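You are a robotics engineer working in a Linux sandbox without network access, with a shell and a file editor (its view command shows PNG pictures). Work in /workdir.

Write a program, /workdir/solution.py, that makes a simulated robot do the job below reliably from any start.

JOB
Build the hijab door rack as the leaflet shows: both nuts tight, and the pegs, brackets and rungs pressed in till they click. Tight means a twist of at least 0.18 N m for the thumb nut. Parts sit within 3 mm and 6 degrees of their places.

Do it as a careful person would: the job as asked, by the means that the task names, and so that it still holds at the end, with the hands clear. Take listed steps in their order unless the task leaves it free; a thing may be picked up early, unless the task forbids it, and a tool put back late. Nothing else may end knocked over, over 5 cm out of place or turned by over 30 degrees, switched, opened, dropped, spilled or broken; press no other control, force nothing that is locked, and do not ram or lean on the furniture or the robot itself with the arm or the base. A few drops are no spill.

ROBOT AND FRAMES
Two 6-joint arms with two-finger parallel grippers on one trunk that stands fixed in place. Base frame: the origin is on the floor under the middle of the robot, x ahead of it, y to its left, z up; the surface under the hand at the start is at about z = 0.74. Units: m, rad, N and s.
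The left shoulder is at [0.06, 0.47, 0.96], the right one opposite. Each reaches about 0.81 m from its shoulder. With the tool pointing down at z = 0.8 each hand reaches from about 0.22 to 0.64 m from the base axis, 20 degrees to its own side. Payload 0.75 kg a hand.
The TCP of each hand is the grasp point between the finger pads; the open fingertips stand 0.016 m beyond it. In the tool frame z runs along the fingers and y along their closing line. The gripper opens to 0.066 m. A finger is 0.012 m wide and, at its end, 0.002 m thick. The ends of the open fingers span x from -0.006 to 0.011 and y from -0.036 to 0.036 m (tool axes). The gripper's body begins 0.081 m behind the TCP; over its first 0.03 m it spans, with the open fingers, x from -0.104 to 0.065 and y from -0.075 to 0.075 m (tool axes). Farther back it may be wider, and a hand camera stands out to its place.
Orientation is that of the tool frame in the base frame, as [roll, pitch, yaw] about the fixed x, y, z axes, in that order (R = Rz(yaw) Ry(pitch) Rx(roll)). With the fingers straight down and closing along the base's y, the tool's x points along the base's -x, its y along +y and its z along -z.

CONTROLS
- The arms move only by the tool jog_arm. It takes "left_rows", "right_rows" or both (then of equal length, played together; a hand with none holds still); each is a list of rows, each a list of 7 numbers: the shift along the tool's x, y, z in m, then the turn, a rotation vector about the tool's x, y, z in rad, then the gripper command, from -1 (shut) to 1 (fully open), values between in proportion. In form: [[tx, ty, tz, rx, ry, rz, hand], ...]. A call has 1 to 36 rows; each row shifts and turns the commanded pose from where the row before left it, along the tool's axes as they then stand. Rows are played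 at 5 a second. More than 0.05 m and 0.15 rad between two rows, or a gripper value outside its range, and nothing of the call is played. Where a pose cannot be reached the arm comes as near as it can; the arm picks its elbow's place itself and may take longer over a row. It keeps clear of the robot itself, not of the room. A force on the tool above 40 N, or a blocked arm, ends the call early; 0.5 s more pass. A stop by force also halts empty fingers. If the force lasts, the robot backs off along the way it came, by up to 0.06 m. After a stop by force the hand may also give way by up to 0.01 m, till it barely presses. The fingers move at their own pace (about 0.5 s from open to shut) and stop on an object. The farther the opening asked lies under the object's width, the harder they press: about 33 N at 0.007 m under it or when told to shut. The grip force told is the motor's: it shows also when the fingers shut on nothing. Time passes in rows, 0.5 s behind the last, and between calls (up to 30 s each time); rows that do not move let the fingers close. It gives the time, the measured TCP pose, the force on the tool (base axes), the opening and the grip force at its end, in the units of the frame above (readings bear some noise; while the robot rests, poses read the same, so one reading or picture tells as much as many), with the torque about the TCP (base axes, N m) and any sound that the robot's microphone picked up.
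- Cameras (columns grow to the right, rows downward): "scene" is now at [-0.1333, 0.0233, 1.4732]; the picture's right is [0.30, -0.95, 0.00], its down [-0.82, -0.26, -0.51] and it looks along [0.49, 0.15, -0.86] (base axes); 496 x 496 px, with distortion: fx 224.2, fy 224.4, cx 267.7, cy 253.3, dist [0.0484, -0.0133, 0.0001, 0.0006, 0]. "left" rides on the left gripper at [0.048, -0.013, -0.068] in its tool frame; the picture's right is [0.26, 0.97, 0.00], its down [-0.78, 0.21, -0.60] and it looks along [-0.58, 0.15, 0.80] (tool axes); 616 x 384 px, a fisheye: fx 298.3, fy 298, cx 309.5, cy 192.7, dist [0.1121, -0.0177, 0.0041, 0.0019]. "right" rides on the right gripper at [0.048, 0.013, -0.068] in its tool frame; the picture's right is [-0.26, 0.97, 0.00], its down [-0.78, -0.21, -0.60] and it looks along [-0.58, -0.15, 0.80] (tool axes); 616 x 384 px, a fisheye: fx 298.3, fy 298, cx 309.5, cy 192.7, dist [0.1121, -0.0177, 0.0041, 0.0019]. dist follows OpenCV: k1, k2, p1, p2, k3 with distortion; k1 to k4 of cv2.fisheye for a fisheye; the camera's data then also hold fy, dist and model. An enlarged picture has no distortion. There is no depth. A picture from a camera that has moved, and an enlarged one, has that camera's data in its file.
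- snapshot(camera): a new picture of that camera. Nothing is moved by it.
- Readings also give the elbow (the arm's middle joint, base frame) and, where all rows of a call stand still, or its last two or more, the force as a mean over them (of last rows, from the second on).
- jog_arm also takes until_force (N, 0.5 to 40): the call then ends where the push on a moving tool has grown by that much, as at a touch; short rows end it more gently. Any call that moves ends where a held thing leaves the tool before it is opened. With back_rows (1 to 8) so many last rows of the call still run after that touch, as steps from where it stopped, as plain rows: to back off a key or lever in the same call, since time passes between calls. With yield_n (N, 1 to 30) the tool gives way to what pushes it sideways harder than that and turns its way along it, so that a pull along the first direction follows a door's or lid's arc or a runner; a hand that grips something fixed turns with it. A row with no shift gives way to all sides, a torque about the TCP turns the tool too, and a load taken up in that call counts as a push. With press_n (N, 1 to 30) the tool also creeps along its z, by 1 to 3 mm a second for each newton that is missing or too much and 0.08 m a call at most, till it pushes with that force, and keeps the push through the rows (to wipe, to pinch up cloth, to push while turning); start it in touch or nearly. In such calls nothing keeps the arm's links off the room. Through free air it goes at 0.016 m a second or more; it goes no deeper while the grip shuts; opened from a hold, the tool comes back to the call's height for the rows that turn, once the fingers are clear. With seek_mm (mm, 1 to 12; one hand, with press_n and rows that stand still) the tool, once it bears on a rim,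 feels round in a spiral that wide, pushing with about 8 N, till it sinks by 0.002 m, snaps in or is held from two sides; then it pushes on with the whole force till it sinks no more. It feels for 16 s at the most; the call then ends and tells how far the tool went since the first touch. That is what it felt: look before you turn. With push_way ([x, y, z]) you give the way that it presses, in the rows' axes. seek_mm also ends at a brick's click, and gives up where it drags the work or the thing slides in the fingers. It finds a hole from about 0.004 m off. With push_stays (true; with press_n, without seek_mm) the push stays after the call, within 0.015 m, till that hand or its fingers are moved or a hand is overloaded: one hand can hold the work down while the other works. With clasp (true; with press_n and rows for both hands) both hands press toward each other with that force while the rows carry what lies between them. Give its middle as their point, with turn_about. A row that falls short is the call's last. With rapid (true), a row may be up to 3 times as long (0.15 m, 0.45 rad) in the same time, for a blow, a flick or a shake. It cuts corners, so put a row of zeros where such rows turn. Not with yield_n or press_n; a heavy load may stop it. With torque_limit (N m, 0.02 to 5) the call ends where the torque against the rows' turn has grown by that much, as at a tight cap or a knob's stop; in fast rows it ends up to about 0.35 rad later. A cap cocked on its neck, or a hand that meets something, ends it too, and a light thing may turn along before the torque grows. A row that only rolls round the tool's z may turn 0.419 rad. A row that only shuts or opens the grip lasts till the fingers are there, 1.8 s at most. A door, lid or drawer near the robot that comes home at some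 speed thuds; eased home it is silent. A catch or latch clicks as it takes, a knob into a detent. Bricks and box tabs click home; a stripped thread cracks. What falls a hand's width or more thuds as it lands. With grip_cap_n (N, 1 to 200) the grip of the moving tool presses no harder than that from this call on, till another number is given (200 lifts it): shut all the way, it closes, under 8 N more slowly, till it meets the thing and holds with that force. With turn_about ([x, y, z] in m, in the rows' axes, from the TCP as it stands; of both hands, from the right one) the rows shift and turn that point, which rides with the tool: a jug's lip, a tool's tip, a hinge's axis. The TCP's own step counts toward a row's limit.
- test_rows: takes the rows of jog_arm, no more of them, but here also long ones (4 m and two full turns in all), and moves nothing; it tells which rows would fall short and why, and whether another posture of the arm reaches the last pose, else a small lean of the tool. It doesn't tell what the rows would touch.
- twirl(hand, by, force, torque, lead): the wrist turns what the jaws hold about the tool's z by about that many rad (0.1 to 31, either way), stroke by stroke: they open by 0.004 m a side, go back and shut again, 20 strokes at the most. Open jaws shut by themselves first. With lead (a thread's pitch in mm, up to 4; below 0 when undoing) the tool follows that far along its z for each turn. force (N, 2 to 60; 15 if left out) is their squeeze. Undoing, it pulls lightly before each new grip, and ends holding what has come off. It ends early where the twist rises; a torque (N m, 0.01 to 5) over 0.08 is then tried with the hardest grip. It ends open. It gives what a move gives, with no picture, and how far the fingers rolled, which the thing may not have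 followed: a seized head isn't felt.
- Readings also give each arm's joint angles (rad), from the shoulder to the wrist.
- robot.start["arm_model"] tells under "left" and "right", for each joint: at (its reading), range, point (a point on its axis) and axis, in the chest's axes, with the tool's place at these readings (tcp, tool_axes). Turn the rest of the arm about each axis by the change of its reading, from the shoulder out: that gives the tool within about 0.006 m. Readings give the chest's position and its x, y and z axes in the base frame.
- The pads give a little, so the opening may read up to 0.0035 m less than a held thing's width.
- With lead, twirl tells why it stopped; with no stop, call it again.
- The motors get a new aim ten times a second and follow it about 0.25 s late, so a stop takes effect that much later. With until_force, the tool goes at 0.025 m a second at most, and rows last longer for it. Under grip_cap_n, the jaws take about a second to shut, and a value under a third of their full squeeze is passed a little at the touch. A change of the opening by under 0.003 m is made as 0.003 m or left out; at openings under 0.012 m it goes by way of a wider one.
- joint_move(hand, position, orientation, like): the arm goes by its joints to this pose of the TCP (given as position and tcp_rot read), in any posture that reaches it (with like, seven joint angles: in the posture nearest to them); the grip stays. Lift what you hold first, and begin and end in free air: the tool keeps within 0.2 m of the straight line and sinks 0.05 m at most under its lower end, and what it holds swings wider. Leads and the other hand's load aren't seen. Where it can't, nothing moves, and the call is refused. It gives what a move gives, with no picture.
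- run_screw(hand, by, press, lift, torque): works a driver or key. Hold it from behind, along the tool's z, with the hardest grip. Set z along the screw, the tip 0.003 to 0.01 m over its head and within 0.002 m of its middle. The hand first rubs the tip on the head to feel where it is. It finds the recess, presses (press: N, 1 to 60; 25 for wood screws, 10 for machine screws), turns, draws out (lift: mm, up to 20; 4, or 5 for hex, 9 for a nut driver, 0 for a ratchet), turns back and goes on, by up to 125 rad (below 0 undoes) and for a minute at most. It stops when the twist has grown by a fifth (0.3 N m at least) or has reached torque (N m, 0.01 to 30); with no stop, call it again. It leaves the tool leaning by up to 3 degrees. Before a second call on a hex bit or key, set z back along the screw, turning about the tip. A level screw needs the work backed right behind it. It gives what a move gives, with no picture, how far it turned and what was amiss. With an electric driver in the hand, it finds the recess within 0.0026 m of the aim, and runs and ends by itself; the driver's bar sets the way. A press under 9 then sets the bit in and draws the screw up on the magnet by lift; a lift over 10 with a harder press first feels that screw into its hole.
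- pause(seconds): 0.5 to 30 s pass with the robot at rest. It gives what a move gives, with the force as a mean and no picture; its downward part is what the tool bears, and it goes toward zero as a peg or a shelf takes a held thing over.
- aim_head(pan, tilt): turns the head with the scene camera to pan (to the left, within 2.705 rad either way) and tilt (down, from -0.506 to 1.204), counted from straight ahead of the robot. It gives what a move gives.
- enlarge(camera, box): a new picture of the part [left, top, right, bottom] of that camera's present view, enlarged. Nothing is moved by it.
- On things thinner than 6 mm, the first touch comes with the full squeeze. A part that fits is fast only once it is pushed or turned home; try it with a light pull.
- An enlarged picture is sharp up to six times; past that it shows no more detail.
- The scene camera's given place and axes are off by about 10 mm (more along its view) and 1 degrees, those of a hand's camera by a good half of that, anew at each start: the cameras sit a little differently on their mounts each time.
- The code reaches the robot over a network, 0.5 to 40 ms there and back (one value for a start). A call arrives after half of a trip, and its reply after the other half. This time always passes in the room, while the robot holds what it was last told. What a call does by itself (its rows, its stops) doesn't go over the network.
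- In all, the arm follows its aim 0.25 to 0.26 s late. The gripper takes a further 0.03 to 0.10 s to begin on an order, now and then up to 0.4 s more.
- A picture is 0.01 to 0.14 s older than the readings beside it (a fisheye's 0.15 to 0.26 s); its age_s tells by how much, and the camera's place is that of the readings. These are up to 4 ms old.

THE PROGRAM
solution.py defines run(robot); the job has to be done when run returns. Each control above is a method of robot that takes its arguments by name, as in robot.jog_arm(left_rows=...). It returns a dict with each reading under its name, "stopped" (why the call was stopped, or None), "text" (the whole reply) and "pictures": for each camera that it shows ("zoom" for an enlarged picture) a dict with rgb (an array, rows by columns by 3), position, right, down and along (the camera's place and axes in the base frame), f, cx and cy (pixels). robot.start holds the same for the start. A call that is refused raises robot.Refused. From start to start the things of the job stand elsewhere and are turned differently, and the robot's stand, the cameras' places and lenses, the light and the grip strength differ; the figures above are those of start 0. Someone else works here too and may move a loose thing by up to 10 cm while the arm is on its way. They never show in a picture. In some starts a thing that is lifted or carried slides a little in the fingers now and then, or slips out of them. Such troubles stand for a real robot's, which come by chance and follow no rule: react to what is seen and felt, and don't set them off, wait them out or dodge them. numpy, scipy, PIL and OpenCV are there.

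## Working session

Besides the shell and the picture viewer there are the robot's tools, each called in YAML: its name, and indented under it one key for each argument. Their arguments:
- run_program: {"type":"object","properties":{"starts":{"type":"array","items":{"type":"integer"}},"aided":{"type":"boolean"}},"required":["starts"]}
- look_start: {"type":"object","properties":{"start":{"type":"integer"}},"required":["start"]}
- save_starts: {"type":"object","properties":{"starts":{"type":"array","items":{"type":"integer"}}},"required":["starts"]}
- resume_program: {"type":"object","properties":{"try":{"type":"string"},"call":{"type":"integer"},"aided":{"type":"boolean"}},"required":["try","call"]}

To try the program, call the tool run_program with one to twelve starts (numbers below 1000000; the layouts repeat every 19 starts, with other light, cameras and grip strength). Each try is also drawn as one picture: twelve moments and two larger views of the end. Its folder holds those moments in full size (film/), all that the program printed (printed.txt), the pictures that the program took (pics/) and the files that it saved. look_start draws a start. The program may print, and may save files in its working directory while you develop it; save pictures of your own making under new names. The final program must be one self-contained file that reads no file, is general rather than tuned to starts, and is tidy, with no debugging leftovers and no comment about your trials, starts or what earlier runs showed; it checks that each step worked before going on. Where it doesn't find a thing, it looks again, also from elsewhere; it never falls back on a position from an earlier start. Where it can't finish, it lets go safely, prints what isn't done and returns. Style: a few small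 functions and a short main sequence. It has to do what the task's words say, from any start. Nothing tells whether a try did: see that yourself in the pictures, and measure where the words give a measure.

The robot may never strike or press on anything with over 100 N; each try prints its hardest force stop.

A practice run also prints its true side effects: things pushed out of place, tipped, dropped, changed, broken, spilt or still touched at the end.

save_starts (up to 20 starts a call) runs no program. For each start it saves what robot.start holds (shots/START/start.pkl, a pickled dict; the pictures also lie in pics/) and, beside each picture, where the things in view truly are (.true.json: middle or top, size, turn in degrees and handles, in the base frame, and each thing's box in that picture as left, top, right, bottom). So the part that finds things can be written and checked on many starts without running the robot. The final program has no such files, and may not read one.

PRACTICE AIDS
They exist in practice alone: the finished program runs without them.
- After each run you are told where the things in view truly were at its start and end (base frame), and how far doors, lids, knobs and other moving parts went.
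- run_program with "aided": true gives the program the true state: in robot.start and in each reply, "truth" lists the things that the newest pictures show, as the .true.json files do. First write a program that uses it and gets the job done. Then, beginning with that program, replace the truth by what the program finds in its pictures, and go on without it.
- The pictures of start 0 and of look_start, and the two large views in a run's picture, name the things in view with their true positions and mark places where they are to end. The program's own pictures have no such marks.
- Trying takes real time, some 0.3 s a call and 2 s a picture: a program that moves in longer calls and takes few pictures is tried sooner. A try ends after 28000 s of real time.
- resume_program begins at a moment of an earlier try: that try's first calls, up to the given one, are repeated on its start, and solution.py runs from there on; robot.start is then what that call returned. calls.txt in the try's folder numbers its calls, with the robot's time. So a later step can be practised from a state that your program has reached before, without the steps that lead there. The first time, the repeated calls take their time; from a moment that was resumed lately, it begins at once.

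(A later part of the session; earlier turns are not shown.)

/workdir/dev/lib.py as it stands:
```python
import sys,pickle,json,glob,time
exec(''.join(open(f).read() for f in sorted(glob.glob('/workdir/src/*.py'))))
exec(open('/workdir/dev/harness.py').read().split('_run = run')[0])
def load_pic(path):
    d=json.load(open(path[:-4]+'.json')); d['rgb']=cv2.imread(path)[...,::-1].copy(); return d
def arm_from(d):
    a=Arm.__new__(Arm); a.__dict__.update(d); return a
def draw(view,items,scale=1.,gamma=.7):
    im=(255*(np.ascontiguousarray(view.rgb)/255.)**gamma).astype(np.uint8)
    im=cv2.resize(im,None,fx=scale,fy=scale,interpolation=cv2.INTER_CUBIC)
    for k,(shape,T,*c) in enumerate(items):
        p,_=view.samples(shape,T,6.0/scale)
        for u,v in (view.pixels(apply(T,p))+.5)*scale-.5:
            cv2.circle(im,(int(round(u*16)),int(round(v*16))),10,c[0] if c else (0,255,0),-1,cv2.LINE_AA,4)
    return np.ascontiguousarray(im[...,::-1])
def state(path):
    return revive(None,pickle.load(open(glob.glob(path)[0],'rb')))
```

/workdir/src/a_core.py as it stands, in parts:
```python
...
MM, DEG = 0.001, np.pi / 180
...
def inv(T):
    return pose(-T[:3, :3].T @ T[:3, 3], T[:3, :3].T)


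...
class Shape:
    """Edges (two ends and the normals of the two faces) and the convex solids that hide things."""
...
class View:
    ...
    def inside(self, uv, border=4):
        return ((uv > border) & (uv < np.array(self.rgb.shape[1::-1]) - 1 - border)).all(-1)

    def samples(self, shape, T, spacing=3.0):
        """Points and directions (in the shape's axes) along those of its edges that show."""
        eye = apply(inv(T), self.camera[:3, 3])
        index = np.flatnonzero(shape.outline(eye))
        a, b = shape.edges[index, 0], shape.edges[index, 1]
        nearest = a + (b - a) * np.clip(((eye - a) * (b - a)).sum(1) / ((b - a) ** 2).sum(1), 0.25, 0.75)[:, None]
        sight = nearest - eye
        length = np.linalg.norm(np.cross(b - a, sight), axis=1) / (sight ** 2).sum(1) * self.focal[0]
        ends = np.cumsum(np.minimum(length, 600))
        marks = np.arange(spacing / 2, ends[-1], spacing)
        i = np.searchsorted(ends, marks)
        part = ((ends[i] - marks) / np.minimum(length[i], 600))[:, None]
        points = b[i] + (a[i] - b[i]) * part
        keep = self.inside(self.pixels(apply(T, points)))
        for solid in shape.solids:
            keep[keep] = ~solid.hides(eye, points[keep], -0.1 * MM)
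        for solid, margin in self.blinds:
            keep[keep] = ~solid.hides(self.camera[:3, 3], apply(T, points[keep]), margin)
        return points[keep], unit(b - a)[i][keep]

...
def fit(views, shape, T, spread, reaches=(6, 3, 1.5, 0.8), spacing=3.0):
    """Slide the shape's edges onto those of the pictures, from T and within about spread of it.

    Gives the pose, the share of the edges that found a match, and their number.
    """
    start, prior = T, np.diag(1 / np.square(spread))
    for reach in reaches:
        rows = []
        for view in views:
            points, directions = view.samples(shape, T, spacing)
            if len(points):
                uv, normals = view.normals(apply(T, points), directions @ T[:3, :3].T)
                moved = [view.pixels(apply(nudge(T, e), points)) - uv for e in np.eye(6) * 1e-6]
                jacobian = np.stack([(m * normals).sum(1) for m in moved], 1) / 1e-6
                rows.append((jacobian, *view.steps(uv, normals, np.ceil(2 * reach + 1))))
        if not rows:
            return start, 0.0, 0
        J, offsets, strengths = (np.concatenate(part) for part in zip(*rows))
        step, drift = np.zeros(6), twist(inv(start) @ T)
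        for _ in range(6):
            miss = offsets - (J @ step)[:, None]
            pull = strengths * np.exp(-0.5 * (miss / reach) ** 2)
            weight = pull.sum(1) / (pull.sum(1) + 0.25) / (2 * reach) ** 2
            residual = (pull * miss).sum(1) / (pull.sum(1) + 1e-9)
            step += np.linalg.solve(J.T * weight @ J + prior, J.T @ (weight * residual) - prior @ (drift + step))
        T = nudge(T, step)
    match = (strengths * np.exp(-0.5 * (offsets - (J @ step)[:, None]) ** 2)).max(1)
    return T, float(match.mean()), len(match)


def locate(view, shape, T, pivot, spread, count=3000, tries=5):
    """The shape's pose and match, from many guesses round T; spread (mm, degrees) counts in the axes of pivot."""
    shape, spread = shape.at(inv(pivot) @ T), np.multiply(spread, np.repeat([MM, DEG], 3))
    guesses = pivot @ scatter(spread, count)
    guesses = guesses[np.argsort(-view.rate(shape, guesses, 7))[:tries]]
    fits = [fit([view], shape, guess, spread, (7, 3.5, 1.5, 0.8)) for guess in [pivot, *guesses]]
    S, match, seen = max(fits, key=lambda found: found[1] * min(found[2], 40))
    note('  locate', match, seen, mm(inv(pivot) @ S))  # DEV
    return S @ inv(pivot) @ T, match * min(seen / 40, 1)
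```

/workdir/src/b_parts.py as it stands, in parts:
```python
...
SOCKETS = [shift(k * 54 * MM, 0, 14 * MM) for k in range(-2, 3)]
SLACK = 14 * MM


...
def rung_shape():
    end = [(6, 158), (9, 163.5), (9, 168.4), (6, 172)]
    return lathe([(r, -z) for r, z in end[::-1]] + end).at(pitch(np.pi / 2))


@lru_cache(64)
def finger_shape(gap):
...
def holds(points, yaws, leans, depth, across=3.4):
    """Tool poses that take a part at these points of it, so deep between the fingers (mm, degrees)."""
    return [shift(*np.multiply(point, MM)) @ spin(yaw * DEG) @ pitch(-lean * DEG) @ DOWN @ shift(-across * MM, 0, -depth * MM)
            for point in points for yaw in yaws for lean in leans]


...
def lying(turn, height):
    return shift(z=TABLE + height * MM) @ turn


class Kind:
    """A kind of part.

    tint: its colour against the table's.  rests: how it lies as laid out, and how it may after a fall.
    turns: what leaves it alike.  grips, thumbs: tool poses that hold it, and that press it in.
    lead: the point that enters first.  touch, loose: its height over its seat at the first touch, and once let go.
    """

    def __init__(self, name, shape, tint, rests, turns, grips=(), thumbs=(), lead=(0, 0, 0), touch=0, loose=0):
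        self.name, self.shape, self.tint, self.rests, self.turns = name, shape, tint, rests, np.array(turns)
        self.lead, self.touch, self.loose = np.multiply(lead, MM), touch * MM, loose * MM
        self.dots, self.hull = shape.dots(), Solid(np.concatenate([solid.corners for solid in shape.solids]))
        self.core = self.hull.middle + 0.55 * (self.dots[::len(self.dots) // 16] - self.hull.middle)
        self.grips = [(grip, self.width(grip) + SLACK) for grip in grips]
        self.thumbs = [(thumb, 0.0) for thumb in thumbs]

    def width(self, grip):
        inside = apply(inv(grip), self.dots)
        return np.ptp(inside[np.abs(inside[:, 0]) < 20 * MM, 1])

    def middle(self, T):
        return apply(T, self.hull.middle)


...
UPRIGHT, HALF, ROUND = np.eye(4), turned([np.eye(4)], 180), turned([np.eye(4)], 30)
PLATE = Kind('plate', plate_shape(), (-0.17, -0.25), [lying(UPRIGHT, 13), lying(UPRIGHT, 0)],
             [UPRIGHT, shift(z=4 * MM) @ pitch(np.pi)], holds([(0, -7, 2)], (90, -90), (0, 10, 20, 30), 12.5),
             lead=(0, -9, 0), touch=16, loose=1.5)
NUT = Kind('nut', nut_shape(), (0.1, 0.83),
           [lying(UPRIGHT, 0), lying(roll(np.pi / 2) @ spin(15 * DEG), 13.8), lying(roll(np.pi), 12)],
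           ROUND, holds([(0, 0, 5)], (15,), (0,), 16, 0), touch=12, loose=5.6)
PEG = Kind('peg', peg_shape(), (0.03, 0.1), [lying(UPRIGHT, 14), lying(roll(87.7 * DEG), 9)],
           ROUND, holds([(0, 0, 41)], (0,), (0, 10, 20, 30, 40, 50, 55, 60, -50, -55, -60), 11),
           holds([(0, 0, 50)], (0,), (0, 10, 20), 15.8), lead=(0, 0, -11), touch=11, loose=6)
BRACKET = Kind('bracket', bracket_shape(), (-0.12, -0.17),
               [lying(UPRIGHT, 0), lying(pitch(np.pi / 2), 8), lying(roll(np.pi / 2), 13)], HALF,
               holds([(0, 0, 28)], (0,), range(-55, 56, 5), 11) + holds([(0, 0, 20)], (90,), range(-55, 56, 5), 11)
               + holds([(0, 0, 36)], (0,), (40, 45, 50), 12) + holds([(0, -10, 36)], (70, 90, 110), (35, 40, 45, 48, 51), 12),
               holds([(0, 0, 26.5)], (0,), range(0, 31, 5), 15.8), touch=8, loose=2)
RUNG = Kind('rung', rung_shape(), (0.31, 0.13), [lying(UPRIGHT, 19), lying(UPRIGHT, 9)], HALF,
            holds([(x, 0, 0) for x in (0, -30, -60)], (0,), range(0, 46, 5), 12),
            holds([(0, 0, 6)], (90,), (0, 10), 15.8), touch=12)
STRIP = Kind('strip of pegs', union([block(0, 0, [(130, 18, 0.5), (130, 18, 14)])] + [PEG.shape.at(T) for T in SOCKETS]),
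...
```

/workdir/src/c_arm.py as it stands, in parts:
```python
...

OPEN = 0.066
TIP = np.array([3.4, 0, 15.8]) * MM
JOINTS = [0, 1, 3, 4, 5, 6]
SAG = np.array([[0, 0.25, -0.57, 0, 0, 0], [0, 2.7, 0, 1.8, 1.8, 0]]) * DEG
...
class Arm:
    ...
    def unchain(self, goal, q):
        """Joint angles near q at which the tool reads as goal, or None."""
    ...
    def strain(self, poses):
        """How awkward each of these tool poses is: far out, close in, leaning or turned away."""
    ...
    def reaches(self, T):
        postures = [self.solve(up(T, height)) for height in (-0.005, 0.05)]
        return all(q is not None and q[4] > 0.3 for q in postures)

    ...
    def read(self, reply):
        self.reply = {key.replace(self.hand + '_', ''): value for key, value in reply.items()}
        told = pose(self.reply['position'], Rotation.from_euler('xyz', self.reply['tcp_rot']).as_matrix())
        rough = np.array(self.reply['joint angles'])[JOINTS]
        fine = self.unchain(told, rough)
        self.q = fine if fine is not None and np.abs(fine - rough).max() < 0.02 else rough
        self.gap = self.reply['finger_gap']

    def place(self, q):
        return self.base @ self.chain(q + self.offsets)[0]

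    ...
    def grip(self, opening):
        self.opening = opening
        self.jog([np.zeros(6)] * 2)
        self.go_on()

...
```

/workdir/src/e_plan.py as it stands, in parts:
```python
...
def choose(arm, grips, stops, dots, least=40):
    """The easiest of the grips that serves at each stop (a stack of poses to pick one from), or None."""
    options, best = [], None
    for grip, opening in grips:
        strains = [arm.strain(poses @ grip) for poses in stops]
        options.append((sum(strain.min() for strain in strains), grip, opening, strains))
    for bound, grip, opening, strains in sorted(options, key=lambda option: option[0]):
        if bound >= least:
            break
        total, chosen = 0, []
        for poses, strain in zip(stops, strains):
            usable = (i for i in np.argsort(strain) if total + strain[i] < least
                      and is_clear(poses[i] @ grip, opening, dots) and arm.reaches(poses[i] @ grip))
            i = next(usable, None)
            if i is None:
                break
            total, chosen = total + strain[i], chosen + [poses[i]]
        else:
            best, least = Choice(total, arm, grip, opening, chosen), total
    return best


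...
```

```bash
cd /workdir; cp -r src /tmp/src_036; cat > dev/ed.py <<'E'
def sub(f,a,b):
    f='/workdir/src/'+f; s=open(f).read(); assert s.count(a)==1,(f,a,s.count(a)); open(f,'w').write(s.replace(a,b))
def between(f,a,b,new):
    f='/workdir/src/'+f; s=open(f).read(); assert s.count(a)==1,(f,a,s.count(a)); i=s.index(a); j=s.index(b,i+1) if b else len(s); open(f,'w').write(s[:i]+new+s[j:])
A,B,C,D,P,J='a_core.py b_parts.py c_arm.py d_find.py e_plan.py f_job.py'.split()
E
python3 - <<'E'
exec(open('/workdir/dev/ed.py').read())
sub(A,'''spacing=3.0):
    """Slide the shape's edges onto those of the pictures, from T and within about spread of it.
''','''spacing=3.0, guess=None):
    """Slide the shape's edges onto those of the pictures, from T or a guess, and within about spread of T.
''')
sub(A,"    start, prior = T, np.diag(1 / np.square(spread))\n","    start, T, prior = T, T if guess is None else guess, np.diag(1 / np.square(spread))\n")
sub(A,"fit([view], shape, guess, spread, (7, 3.5, 1.5, 0.8)) for","fit([view], shape, pivot, spread, (7, 3.5, 1.5, 0.8), guess=guess) for")
# parts
sub(B,"""    lead: the point that enters first.  touch, loose: its height over its seat at the first touch, and once let go.
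""","""    lead: the point that enters first.  touch, loose: its height over its seat at the first touch, and once let go.
    close: the shape that a hand's camera goes by, if not the whole.
""")
sub(B,"touch=0, loose=0):","touch=0, loose=0, close=None):")
sub(B,"        self.lead, self.touch, self.loose = np.multiply(lead, MM), touch * MM, loose * MM\n","        self.lead, self.touch, self.loose, self.close = np.multiply(lead, MM), touch * MM, loose * MM, close or shape\n")
sub(B,"        return np.ptp(inside[np.abs(inside[:, 0]) < 20 * MM, 1])","        return np.ptp(inside[(np.abs(inside[:, 0] - TIP[0]) < 10 * MM) & (inside[:, 2] < TIP[2]), 1])")
sub(C,"OPEN = 0.066\nTIP = np.array([3.4, 0, 15.8]) * MM\n","")
sub(B,"SLACK = 14 * MM\n","OPEN, SLACK = 66 * MM, 14 * MM\nTIP = np.array([3.4, 0, 15.8]) * MM\n")
sub(B,"ROUND, holds([(0, 0, 5)], (15,), (0,), 16, 0), touch=12","ROUND, holds([(0, 0, 7.5)], (15,), range(-40, 41, 10), 12.5), touch=12")
sub(B,"[lying(UPRIGHT, 19), lying(UPRIGHT, 9)], HALF,","[lying(UPRIGHT, z) for z in (19, 9, 49)], HALF,")
sub(B,"(0, -30, -60)], (0,), range(0, 46, 5), 12)","(0, -30, -60, -120)], (0,), range(0, 46, 5), 12)")
sub(B,"(0, 10), 15.8), touch=12)","(0, 10), 15.8), touch=12, close=rod_shape())")
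sub(B,"@lru_cache(64)","""def rod_shape():
    \"\"\"A rung without its knobs, which a camera that looks along it cannot place.\"\"\"
    rung = rung_shape()
    return Shape(rung.edges[np.abs(rung.edges[:, 1, 0] - rung.edges[:, 0, 0]) > 0.1], rung.solids)


@lru_cache(64)""")
sub(P,'''    """The easiest of the grips that serves at each stop (a stack of poses to pick one from), or None."""''','''    """The easiest and best balanced grip that serves at each stop (a stack of poses to pick one from), or None."""''')
sub(P,"""        strains = [arm.strain(poses @ grip) for poses in stops]
""","""        strains = [arm.strain(poses @ grip) + (grip[0, 3] / 0.08) ** 2 for poses in stops]
""")
E
python3 - <<'E'
exec(open('/workdir/dev/lib.py').read())
for k in (PLATE,NUT,PEG,BRACKET,RUNG): print(k.name,[round((o-SLACK)/MM) for g,o in k.grips])
B=state('/workdir/runs/036_start34/k*_state3.pkl'); a=B.left; print(a.limits)
T=[T for k,T in B.loose if k is NUT][0]
for g,o in NUT.grips:
    S=(T@NUT.turns@g); i=np.argsort(a.strain(S))[:3]
    print([(a.strain(S)[j].round(1),a.reaches(S[j])) for j in i], a.unchain(inv(a.base)@S[i[0]],a.rest))
E
```

```text
plate [24, 24, 24, 24, 24, 24, 24, 24]
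nut [27, 27, 27, 27, 27, 27, 27, 27, 27]
peg [20, 20, 20, 20, 20, 20, 20, 20, 20, 20, 20]
bracket [26, 26, 26, 26, 26, 26, 26, 26, 26, 26, 26, 26, 26, 26, 26, 26, 26, 26, 26, 26, 26, 26, 26, 16, 16, 16, 16, 16, 16, 16, 16, 16, 16, 16, 16, 16, 16, 16, 16, 16, 16, 16, 16, 16, 16, 16, 26, 26, 26, 17, 17, 17, 17, 17, 16, 16, 16, 16, 16, 17, 17, 17, 17, 17]
rung [12, 12, 12, 12, 12, 12, 12, 12, 12, 12, 12, 12, 12, 12, 12, 12, 12, 12, 12, 12, 12, 12, 12, 12, 12, 12, 12, 12, 12, 12, 12, 12, 12, 12, 12, 12, 12, 12, 12, 12]
[[-3.05 -1.82  0.03 -3.05 -1.83 -3.05]
 [ 3.05  1.22  3.11  3.05  2.2   3.05]]
[(np.float64(3.1), True), (np.float64(3.1), True), (np.float64(3.1), True)] [ 0.16  0.56  2.17 -0.07  1.11 -0.04]
[(np.float64(1.7), True), (np.float64(1.7), True), (np.float64(1.8), True)] [ 0.15  0.44  2.29 -0.07  0.93 -0.05]
[(np.float64(0.8), True), (np.float64(0.8), True), (np.float64(1.0), True)] [ 0.14  0.33  2.42 -0.07  0.74 -0.07]
[(np.float64(0.8), True), (np.float64(0.9), True), (np.float64(1.2), True)] [ 0.12  0.24  2.55 -0.05  0.53 -0.1 ]
[(np.float64(1.9), False), (np.float64(2.0), False), (np.float64(2.2), False)] [ 0.09  0.16  2.68 -0.    0.3  -0.17]
[(np.float64(3.5), True), (np.float64(3.5), False), (np.float64(3.6), True)] [-0.07  0.18  2.66  0.44  0.39 -2.32]
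[(np.float64(3.7), True), (np.float64(3.8), True), (np.float64(3.9), True)] [ 0.38  0.26  2.57 -0.52  0.59  2.69]
[(np.float64(4.4), True), (np.float64(4.4), True), (np.float64(4.7), True)] [ 0.49  0.36  2.49 -0.57  0.75  2.83]
[(np.float64(5.6), True), (np.float64(5.6), True), (np.float64(6.1), False)] [-0.46  0.45  2.46  0.69  0.87 -2.91]
```

```bash
cd /workdir && wc -l src/*.py && cat src/a_core.py src/b_parts.py
```

```text
  321 src/a_core.py
  149 src/b_parts.py
  275 src/c_arm.py
  142 src/d_find.py
   41 src/e_plan.py
  558 src/f_job.py
 1486 total
from collections import namedtuple
from contextlib import suppress
from functools import lru_cache

import cv2
import numpy as np
from scipy.optimize import least_squares
from scipy.spatial import ConvexHull, cKDTree
from scipy.spatial.transform import Rotation

MM, DEG = 0.001, np.pi / 180


# ---------------------------------------------------------------- poses

def pose(position=(0, 0, 0), turn=(0, 0, 0)):
    """A 4 x 4 pose from a position and a rotation vector or matrix."""
    T = np.eye(4)
    T[:3, :3] = turn if np.ndim(turn) == 2 else cv2.Rodrigues(np.array(turn, float))[0]
    T[:3, 3] = position
    return T


def shift(x=0.0, y=0.0, z=0.0):
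    return pose((x, y, z))


def spin(angle):
    return pose(turn=(0, 0, angle))


def pitch(angle):
    return pose(turn=(0, angle, 0))


def roll(angle):
    return pose(turn=(angle, 0, 0))


def up(T, height):
    return shift(z=height) @ T


def inv(T):
    return pose(-T[:3, :3].T @ T[:3, 3], T[:3, :3].T)


def apply(T, points):
    return np.asarray(points) @ T[:3, :3].T + T[:3, 3]


def apart(points, A, B):
    """How far at most these points lie at pose A from where they lie at pose B."""
    return np.linalg.norm(apply(A, points) - apply(B, points), axis=1).max()


def rotvec(R):
    return Rotation.from_matrix(R).as_rotvec()


def twist(T):
    return np.r_[T[:3, 3], rotvec(T[:3, :3])]


def nudge(T, step):
    return T @ pose(step[:3], step[3:])


def heading(T):
    return np.arctan2(T[1, 0], T[0, 0])


def unit(v):
    return v / (np.linalg.norm(v, axis=-1, keepdims=True) + 1e-12)


def wrap(angle, period=2 * np.pi):
    return (angle + period / 2) % period - period / 2


# ---------------------------------------------------------------- shapes

class Shape:
    """Edges (two ends and the normals of the two faces) and the convex solids that hide things."""

    def __init__(self, edges, solids):
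        self.edges, self.solids = edges, solids

    def __add__(self, other):
        return Shape(np.concatenate([self.edges, other.edges]), self.solids + other.solids)

    def at(self, T):
        edges = self.edges @ T[:3, :3].T
        edges[:, :2] += T[:3, 3]
        return Shape(edges, [solid.at(T) for solid in self.solids])

    def dots(self, spacing=5 * MM):
        """Points spread along all edges."""
        lines = [np.linspace(a, b, int(np.linalg.norm(b - a) / spacing) + 2) for a, b in self.edges[:, :2]]
        return np.unique(np.concatenate(lines).round(3), axis=0)

    def outline(self, eye):
        """Which edges show from the eye: silhouettes, and creases that face it."""
        a, b, n1, n2 = self.edges.transpose(1, 0, 2)
        sight = eye - (a + b) / 2
        front1, front2 = (sight * n1).sum(1) > 0, (sight * n2).sum(1) > 0
        return (front1 != front2) | (front1 & ((n1 * n2).sum(1) < 0.85))


class Solid:
    def __init__(self, corners, planes=None):
        self.corners = np.asarray(corners, float)
        if planes is None:
            planes = ConvexHull(self.corners).equations
            planes = planes[np.unique(planes.round(5), axis=0, return_index=True)[1]]
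        self.planes = planes
        self.middle = self.corners.mean(0)
        self.radius = np.linalg.norm(self.corners - self.middle, axis=1).max()

    def at(self, T):
        return Solid(apply(T, self.corners), self.planes @ inv(T))

    def depth(self, points):
        """How far the points lie outside (roughly; below zero inside)."""
        return (points @ self.planes[:, :3].T + self.planes[:, 3]).max(1)

    def hides(self, eye, points, margin):
        rays = points - eye
        along = np.clip(rays @ (self.middle - eye) / (rays * rays).sum(1), 0, 1)
        near = np.linalg.norm(eye + along[:, None] * rays - self.middle, axis=1) < self.radius + 2 * abs(margin)
        if near.any():
            slope = rays[near] @ self.planes[:, :3].T + 1e-12
            t = (margin - self.planes[:, :3] @ eye - self.planes[:, 3]) / slope
            near[near] = np.where(slope < 0, t, 0).max(1).clip(0) < np.where(slope > 0, t, 1).min(1).clip(None, 1)
        return near


def loft(rings, hole=False):
    """The body through stacked rings of points (counter-clockwise), or such a hole."""
    a = np.array(rings, float)
    b = np.roll(a, -1, 1)
    sides = unit(np.cross(b[1:] - a[:-1], a[1:] - b[:-1])) * (-1 if hole else 1)
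    cap = np.broadcast_to(unit(np.cross(a[0], b[0]).sum(0)), (1, *a[0].shape))
    faces = np.concatenate([-cap, sides, cap])
    around = np.stack([a, b, faces[:-1], faces[1:]], 2)
    upright = np.stack([a[:-1], a[1:], np.roll(sides, 1, 1), sides], 2)
    if hole:
        return Shape(around[-1], [])
    edges = np.concatenate([around, upright]).reshape(-1, 4, 3)
    return Shape(edges, [Solid(np.concatenate(a[k:k + 2])) for k in range(len(a) - 1)])


def ring(outline, z):
    return np.c_[outline, np.full(len(outline), z)] * MM


def arc(x, y, radius, start=0, end=360, n=24):
    angles = np.linspace(start, end, n, endpoint=end - start < 360) * DEG
    return np.c_[x + radius * np.cos(angles), y + radius * np.sin(angles)]


def lathe(profile, x=0, y=0, n=24, hole=False):
    return loft([ring(arc(x, y, r, n=n), z) for r, z in profile], hole)


def block(x, y, levels):
    """A body of stacked rectangles, each given as half length, half width and height (mm)."""
    return loft([ring([(x - a, y - b), (x + a, y - b), (x + a, y + b), (x - a, y + b)], z) for a, b, z in levels])


def union(shapes):
    return sum(shapes[1:], shapes[0])


# ---------------------------------------------------------------- pictures

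class View:
    """A picture with its lens and the camera's pose."""

    def __init__(self, picture, camera=None):
        self.rgb = np.asarray(picture['rgb'])
        self.image = cv2.GaussianBlur(self.rgb.astype(np.float32), (0, 0), 0.6)
        self.focal = np.array([picture['f'], picture.get('fy', picture['f'])])
        self.middle = np.array([picture['cx'], picture['cy']])
        self.dist = np.array(picture.get('dist', np.zeros(4)))
        self.fisheye = picture.get('model') == 'fisheye'
        axes = Rotation.from_matrix(np.array([picture[k] for k in ('right', 'down', 'along')]).T)
        self.told = pose(picture['position'], axes.as_matrix())
        self.camera = self.told if camera is None else camera
        self.blinds, self.fields = [], {}
        self.picture = picture  # DEV

    def pixels(self, points):
        p = (points - self.camera[:3, 3]) @ self.camera[:3, :3]
        r = np.hypot(p[..., 0], p[..., 1]) + 1e-12
        t = np.arctan2(r, p[..., 2]) if self.fisheye else r / np.maximum(p[..., 2], 1e-6)
        k = self.dist if self.fisheye else (*self.dist[:2], 0, 0)
        t2 = np.minimum(t * t, 3)
        bent = t * (1 + t2 * (k[0] + t2 * (k[1] + t2 * (k[2] + t2 * k[3]))))
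        return self.middle + self.focal * p[..., :2] * (bent / r)[..., None]

    def inside(self, uv, border=4):
        return ((uv > border) & (uv < np.array(self.rgb.shape[1::-1]) - 1 - border)).all(-1)

    def samples(self, shape, T, spacing=3.0):
        """Points and directions (in the shape's axes) along those of its edges that show."""
        eye = apply(inv(T), self.camera[:3, 3])
        index = np.flatnonzero(shape.outline(eye))
        a, b = shape.edges[index, 0], shape.edges[index, 1]
        nearest = a + (b - a) * np.clip(((eye - a) * (b - a)).sum(1) / ((b - a) ** 2).sum(1), 0.25, 0.75)[:, None]
        sight = nearest - eye
        length = np.linalg.norm(np.cross(b - a, sight), axis=1) / (sight ** 2).sum(1) * self.focal[0]
        ends = np.cumsum(np.minimum(length, 600))
        marks = np.arange(spacing / 2, ends[-1], spacing)
        i = np.searchsorted(ends, marks)
        part = ((ends[i] - marks) / np.minimum(length[i], 600))[:, None]
        points = b[i] + (a[i] - b[i]) * part
        keep = self.inside(self.pixels(apply(T, points)))
        for solid in shape.solids:
            keep[keep] = ~solid.hides(eye, points[keep], -0.1 * MM)
        for solid, margin in self.blinds:
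            keep[keep] = ~solid.hides(self.camera[:3, 3], apply(T, points[keep]), margin)
        return points[keep], unit(b - a)[i][keep]

    def normals(self, points, directions):
        uv = self.pixels(points)
        along = unit(self.pixels(points + directions * 1e-5) - uv)
        return uv, along[:, ::-1] * [1, -1]

    def steps(self, uv, normals, reach):
        """Offsets and strengths of the steps in colour across each edge point."""
        offsets = np.arange(-reach - 1, reach + 1.01, 0.5)
        line = (uv[:, None] + offsets[:, None] * normals[:, None]).astype(np.float32)
        side = (normals[:, None, ::-1] * [1, -1]).astype(np.float32)
        profile = sum(cv2.remap(self.image, line + k * side, None, cv2.INTER_LINEAR,
                                borderMode=cv2.BORDER_REPLICATE) for k in (-1, 0, 1)) / 3
        slope = np.linalg.norm(profile[:, 2:] - profile[:, :-2], axis=2)
        left, mid, right = slope[:, :-2], slope[:, 1:-1], slope[:, 2:]
        peak = (mid >= left) & (mid > right)
        fine = 0.25 * (left - right) / np.minimum(left - 2 * mid + right, -1e-9)
        faint = 0.05 * (profile[:, 2:-2].mean(2) + 25)
        return offsets[2:-2] + np.where(peak, fine, 0), np.where(peak, mid ** 2 / (mid ** 2 + faint ** 2), 0)

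    def field(self, slack):
        """For 12 directions, how strong an edge across that direction is within slack pixels."""
        if slack not in self.fields:
            gx, gy = (cv2.Sobel(np.log(self.image + 25), -1, *d, scale=1 / 8) for d in ((1, 0), (0, 1)))
            xx, xy, yy = (cv2.GaussianBlur((a * b).sum(2), (0, 0), 1.0) for a, b in ((gx, gx), (gx, gy), (gy, gy)))
            power = np.hypot(xx - yy, 2 * xy)
            way, strength = np.arctan2(2 * xy, xx - yy), power / (power + 0.04 ** 2)
            disc = cv2.getStructuringElement(cv2.MORPH_ELLIPSE, (2 * slack - 1,) * 2)
            maps = [strength * np.exp(4 * (np.cos(way - k * np.pi / 6) - 1)).astype(np.float32) for k in range(12)]
            self.fields[slack] = np.array([cv2.GaussianBlur(cv2.dilate(m, disc), (0, 0), slack / 2) for m in maps])
        return self.fields[slack]

    def lookup(self, maps, poses, points, layer=0, beyond=0.0):
        """The mean of a map over the points, for each of these poses of them."""
        uv = self.pixels(points @ poses[:, :3, :3].transpose(0, 2, 1) + poses[:, None, :3, 3])
        seen = self.inside(uv, 1)
        u, v = (np.round(uv) * seen[..., None]).astype(int).transpose(2, 0, 1)
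        return np.where(seen, maps[layer, v, u], beyond).mean(1)

    def rate(self, shape, poses, slack, count=120):
        """How well the shape's edges lie on the picture's at each of these poses, all near the first."""
        points, directions = self.samples(shape, poses[0], 2.0)
        if len(points) < 8:
            return np.zeros(len(poses))
        pick = np.linspace(0, len(points) - 1, min(count, len(points))).astype(int)
        _, normals = self.normals(apply(poses[0], points[pick]), directions[pick] @ poses[0, :3, :3].T)
        way = np.round(np.arctan2(normals[:, 1], normals[:, 0]) * 12 / np.pi).astype(int) % 12
        return self.lookup(self.field(slack), poses, points[pick], way, 0.2)


def scatter(spread, count):
    """Small moves, spread at random as widely as given; the first is no move."""
    steps = np.random.default_rng(0).normal(size=(count, 6)) * spread
    steps[0] = 0
    moves = np.tile(np.eye(4), (count, 1, 1))
    moves[:, :3, :3], moves[:, :3, 3] = Rotation.from_rotvec(steps[:, 3:]).as_matrix(), steps[:, :3]
    return moves


def fit(views, shape, T, spread, reaches=(6, 3, 1.5, 0.8), spacing=3.0, guess=None):
    """Slide the shape's edges onto those of the pictures, from T or a guess, and within about spread of T.

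    Gives the pose, the share of the edges that found a match, and their number.
    """
    start, T, prior = T, T if guess is None else guess, np.diag(1 / np.square(spread))
    for reach in reaches:
        rows = []
        for view in views:
            points, directions = view.samples(shape, T, spacing)
            if len(points):
                uv, normals = view.normals(apply(T, points), directions @ T[:3, :3].T)
                moved = [view.pixels(apply(nudge(T, e), points)) - uv for e in np.eye(6) * 1e-6]
                jacobian = np.stack([(m * normals).sum(1) for m in moved], 1) / 1e-6
                rows.append((jacobian, *view.steps(uv, normals, np.ceil(2 * reach + 1))))
        if not rows:
            return start, 0.0, 0
        J, offsets, strengths = (np.concatenate(part) for part in zip(*rows))
        step, drift = np.zeros(6), twist(inv(start) @ T)
        for _ in range(6):
            miss = offsets - (J @ step)[:, None]
            pull = strengths * np.exp(-0.5 * (miss / reach) ** 2)
            weight = pull.sum(1) / (pull.sum(1) + 0.25) / (2 * reach) ** 2
            residual = (pull * miss).sum(1) / (pull.sum(1) + 1e-9)
            step += np.linalg.solve(J.T * weight @ J + prior, J.T @ (weight * residual) - prior @ (drift + step))
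        T = nudge(T, step)
    match = (strengths * np.exp(-0.5 * (offsets - (J @ step)[:, None]) ** 2)).max(1)
    return T, float(match.mean()), len(match)


def locate(view, shape, T, pivot, spread, count=3000, tries=5):
    """The shape's pose and match, from many guesses round T; spread (mm, degrees) counts in the axes of pivot."""
    shape, spread = shape.at(inv(pivot) @ T), np.multiply(spread, np.repeat([MM, DEG], 3))
    guesses = pivot @ scatter(spread, count)
    guesses = guesses[np.argsort(-view.rate(shape, guesses, 7))[:tries]]
    fits = [fit([view], shape, pivot, spread, (7, 3.5, 1.5, 0.8), guess=guess) for guess in [pivot, *guesses]]
    S, match, seen = max(fits, key=lambda found: found[1] * min(found[2], 40))
    note('  locate', match, seen, mm(inv(pivot) @ S))  # DEV
    return S @ inv(pivot) @ T, match * min(seen / 40, 1)


# ---------------------------------------------------------------- the kit and the gripper (sizes in mm)

TABLE = 0.74
BAR = 14
STUDS = [(-150, 118), (150, 118)]
HOLES = [(x, 105) for x in range(-100, 101, 50)]
ROWS = (35, -30, -95)
TABS = [(x, y) for x in (-150, 150) for y in ROWS]
SOCKETS = [shift(k * 54 * MM, 0, 14 * MM) for k in range(-2, 3)]
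OPEN, SLACK = 66 * MM, 14 * MM
TIP = np.array([3.4, 0, 15.8]) * MM


def frame_shape():
    def bar(x, y, a, b, top, seam):
        body = block(x, y, [(a, b, 0.5), (a, b, top)])
        return Shape(body.edges[~seam(body.edges[:, :2].mean(1) / MM)], body.solids)
    return union([block(0, 110, [(164, 25, 0.5), (164, 25, BAR)]),
                  bar(0, -127.4, 137, 7.5, 13.8, lambda middle: abs(middle[:, 0]) > 100)]
                 + [bar(x, -25, 13, 110, 13.6, lambda middle: middle[:, 1] > 60) for x in (-150, 150)]
                 + [lathe([(5, 0), (5, BAR)], x, y, hole=True) for x, y in HOLES]
                 + [lathe([(3, BAR), (3, 28.5), (2.1, 30)], x, y) for x, y in STUDS]
                 + [lathe([(2.5, BAR), (2.5, 17.4), (1.6, 19)], x, y - 17) for x, y in STUDS]
                 + [block(x, y, [(3.8, 6.8, BAR), (3.8, 6.8, 20), (2.3, 5.3, 22)]) for x, y in TABS])


def plate_shape():
    outline = np.r_[arc(9, -30, 3, -90, 0, 5), arc(3, 24, 9, 0, 90, 7),
                    arc(-3, 24, 9, 90, 180, 7), arc(-9, -30, 3, 180, 270, 5)]
    holes = [lathe([(r, 0), (r, 4)], 0, y, hole=True) for y, r in ((-26, 2.9), (-9, 3.5), (20, 7.2))]
    return union([loft([ring(outline, 0), ring(outline, 4)])] + holes)


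def bracket_shape():
    outline = np.r_[[(-13, 0), (13, 0), (13, 42), (9, 42), (6.2, 37.8)], arc(0, 32.3, 6.2, 0, -180, 9),
                    [(-6.2, 37.8), (-9, 42), (-13, 42)]]
    body = loft([ring(outline, -8), ring(outline, 8)]).at(pose(turn=[[0, 0, 1], [1, 0, 0], [0, 1, 0]]))
    blocks = [block(0, y, [(8, b, 0), (8, b, z)]) for y, b, z in ((0, 13, 26.1), (-9.6, 3.4, 37.8), (9.6, 3.4, 37.8))]
    return Shape(body.edges, union(blocks).solids)


def rung_shape():
    end = [(6, 158), (9, 163.5), (9, 168.4), (6, 172)]
    return lathe([(r, -z) for r, z in end[::-1]] + end).at(pitch(np.pi / 2))


def rod_shape():
    """A rung without its knobs, which a camera that looks along it cannot place."""
    rung = rung_shape()
    return Shape(rung.edges[np.abs(rung.edges[:, 1, 0] - rung.edges[:, 0, 0]) > 0.1], rung.solids)


@lru_cache(64)
def finger_shape(gap):
    """Both fingers, in the tool's axes."""
    edges, solids = [], []
    for side in (-1, 1):
        def point(x, z, out=0.0):
            return np.array([x - 0.6 - 0.0035 * z, side * (gap / 2 / MM + out + (16 - z) * 0.1024 + x * 0.016), z]) * MM
        lines = [((9, 15.8), (-0.9, 15.8)), ((9, 15.8), (18.56, -35)), ((-0.9, 15.8), (-20.77, -40)),
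                 ((2.65, -1.93), (9.89, -40)), ((2.65, -1.93), (-10.98, -40)), ((9, 15.8, 1.52), (17.6, -29.92, 17.91))]
        edges += [[point(*a), point(*b), (1, 0, 0), (-1, 0, 0)] for a, b in lines]
        tip = [point(x, 15.7, out) for x in (9, -0.87) for out in (0, 1.4)]
        knee = [point(x, -32, out) for x in (18.1, -17.9) for out in (0, 19)]
        root = [point(x, z, out) for x, z in ((29, -42), (31, -80), (-26, -55), (-26, -80)) for out in (0, 30)]
        solids += [Solid(tip + knee), Solid(knee + root)]
    return Shape(np.array(edges, float), solids)


def nut_shape():
    return union([lathe([(8, 0), (8, 3)]), lathe([(14.25, 3), (14.25, 12)], n=12), lathe([(3.15, 0), (3.15, 12)], hole=True)])


def peg_shape():
    return lathe([(9, 0), (9, 2.5), (5.4, 8.3), (5.4, 32), (10.5, 36.8), (10.5, 45.8), (7, 50)]) + lathe([(4, -11), (4.7, -10), (4.7, 0)])


DOWN = pose(turn=np.diag([-1.0, 1.0, -1.0]))
BODY = union([block(0, 0, [(38, 75, -200), (38, 75, -81)]), block(-19.5, 0, [(84.5, 28, -200), (84.5, 28, -81)]),
              block(52, 0, [(14, 27, -85), (14, 27, -60)])])


def holds(points, yaws, leans, depth, across=3.4):
    """Tool poses that take a part at these points of it, so deep between the fingers (mm, degrees)."""
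    return [shift(*np.multiply(point, MM)) @ spin(yaw * DEG) @ pitch(-lean * DEG) @ DOWN @ shift(-across * MM, 0, -depth * MM)
            for point in points for yaw in yaws for lean in leans]


def turned(poses, step):
    return np.array([spin(angle * DEG) @ T for T in poses for angle in range(0, 360, step)])


def lying(turn, height):
    return shift(z=TABLE + height * MM) @ turn


class Kind:
    """A kind of part.

    tint: its colour against the table's.  rests: how it lies as laid out, and how it may after a fall.
    turns: what leaves it alike.  grips, thumbs: tool poses that hold it, and that press it in.
    lead: the point that enters first.  touch, loose: its height over its seat at the first touch, and once let go.
    close: the shape that a hand's camera goes by, if not the whole.
    """

    def __init__(self, name, shape, tint, rests, turns, grips=(), thumbs=(), lead=(0, 0, 0), touch=0, loose=0, close=None):
        self.name, self.shape, self.tint, self.rests, self.turns = name, shape, tint, rests, np.array(turns)
        self.lead, self.touch, self.loose, self.close = np.multiply(lead, MM), touch * MM, loose * MM, close or shape
        self.dots, self.hull = shape.dots(), Solid(np.concatenate([solid.corners for solid in shape.solids]))
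        self.core = self.hull.middle + 0.55 * (self.dots[::len(self.dots) // 16] - self.hull.middle)
        self.grips = [(grip, self.width(grip) + SLACK) for grip in grips]
        self.thumbs = [(thumb, 0.0) for thumb in thumbs]

    def width(self, grip):
        inside = apply(inv(grip), self.dots)
        return np.ptp(inside[(np.abs(inside[:, 0] - TIP[0]) < 10 * MM) & (inside[:, 2] < TIP[2]), 1])

    def middle(self, T):
        return apply(T, self.hull.middle)


FRAME = frame_shape()
FRAME_DOTS = FRAME.dots()
UPRIGHT, HALF, ROUND = np.eye(4), turned([np.eye(4)], 180), turned([np.eye(4)], 30)
PLATE = Kind('plate', plate_shape(), (-0.17, -0.25), [lying(UPRIGHT, 13), lying(UPRIGHT, 0)],
             [UPRIGHT, shift(z=4 * MM) @ pitch(np.pi)], holds([(0, -7, 2)], (90, -90), (0, 10, 20, 30), 12.5),
             lead=(0, -9, 0), touch=16, loose=1.5)
NUT = Kind('nut', nut_shape(), (0.1, 0.83),
           [lying(UPRIGHT, 0), lying(roll(np.pi / 2) @ spin(15 * DEG), 13.8), lying(roll(np.pi), 12)],
           ROUND, holds([(0, 0, 7.5)], (15,), range(-40, 41, 10), 12.5), touch=12, loose=5.6)
PEG = Kind('peg', peg_shape(), (0.03, 0.1), [lying(UPRIGHT, 14), lying(roll(87.7 * DEG), 9)],
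           ROUND, holds([(0, 0, 41)], (0,), (0, 10, 20, 30, 40, 50, 55, 60, -50, -55, -60), 11),
           holds([(0, 0, 50)], (0,), (0, 10, 20), 15.8), lead=(0, 0, -11), touch=11, loose=6)
BRACKET = Kind('bracket', bracket_shape(), (-0.12, -0.17),
               [lying(UPRIGHT, 0), lying(pitch(np.pi / 2), 8), lying(roll(np.pi / 2), 13)], HALF,
               holds([(0, 0, 28)], (0,), range(-55, 56, 5), 11) + holds([(0, 0, 20)], (90,), range(-55, 56, 5), 11)
               + holds([(0, 0, 36)], (0,), (40, 45, 50), 12) + holds([(0, -10, 36)], (70, 90, 110), (35, 40, 45, 48, 51), 12),
               holds([(0, 0, 26.5)], (0,), range(0, 31, 5), 15.8), touch=8, loose=2)
RUNG = Kind('rung', rung_shape(), (0.31, 0.13), [lying(UPRIGHT, z) for z in (19, 9, 49)], HALF,
            holds([(x, 0, 0) for x in (0, -30, -60, -120)], (0,), range(0, 46, 5), 12),
            holds([(0, 0, 6)], (90,), (0, 10), 15.8), touch=12, close=rod_shape())
STRIP = Kind('strip of pegs', union([block(0, 0, [(130, 18, 0.5), (130, 18, 14)])] + [PEG.shape.at(T) for T in SOCKETS]),
             PEG.tint, [lying(UPRIGHT, 0)], HALF)
STEPS = [(kind, shift(*np.multiply(place, MM))) for kind, places in (
    (PLATE, [(x, y + 9, BAR) for x, y in STUDS]), (NUT, [(x, y, BAR + 4) for x, y in STUDS]),
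    (PEG, [(x, y, BAR) for x, y in HOLES[::-1]]), (BRACKET, [(x, y, BAR) for x, y in TABS]),
    (RUNG, [(0, y, BAR + 32.3) for y in ROWS])) for place in places]
```

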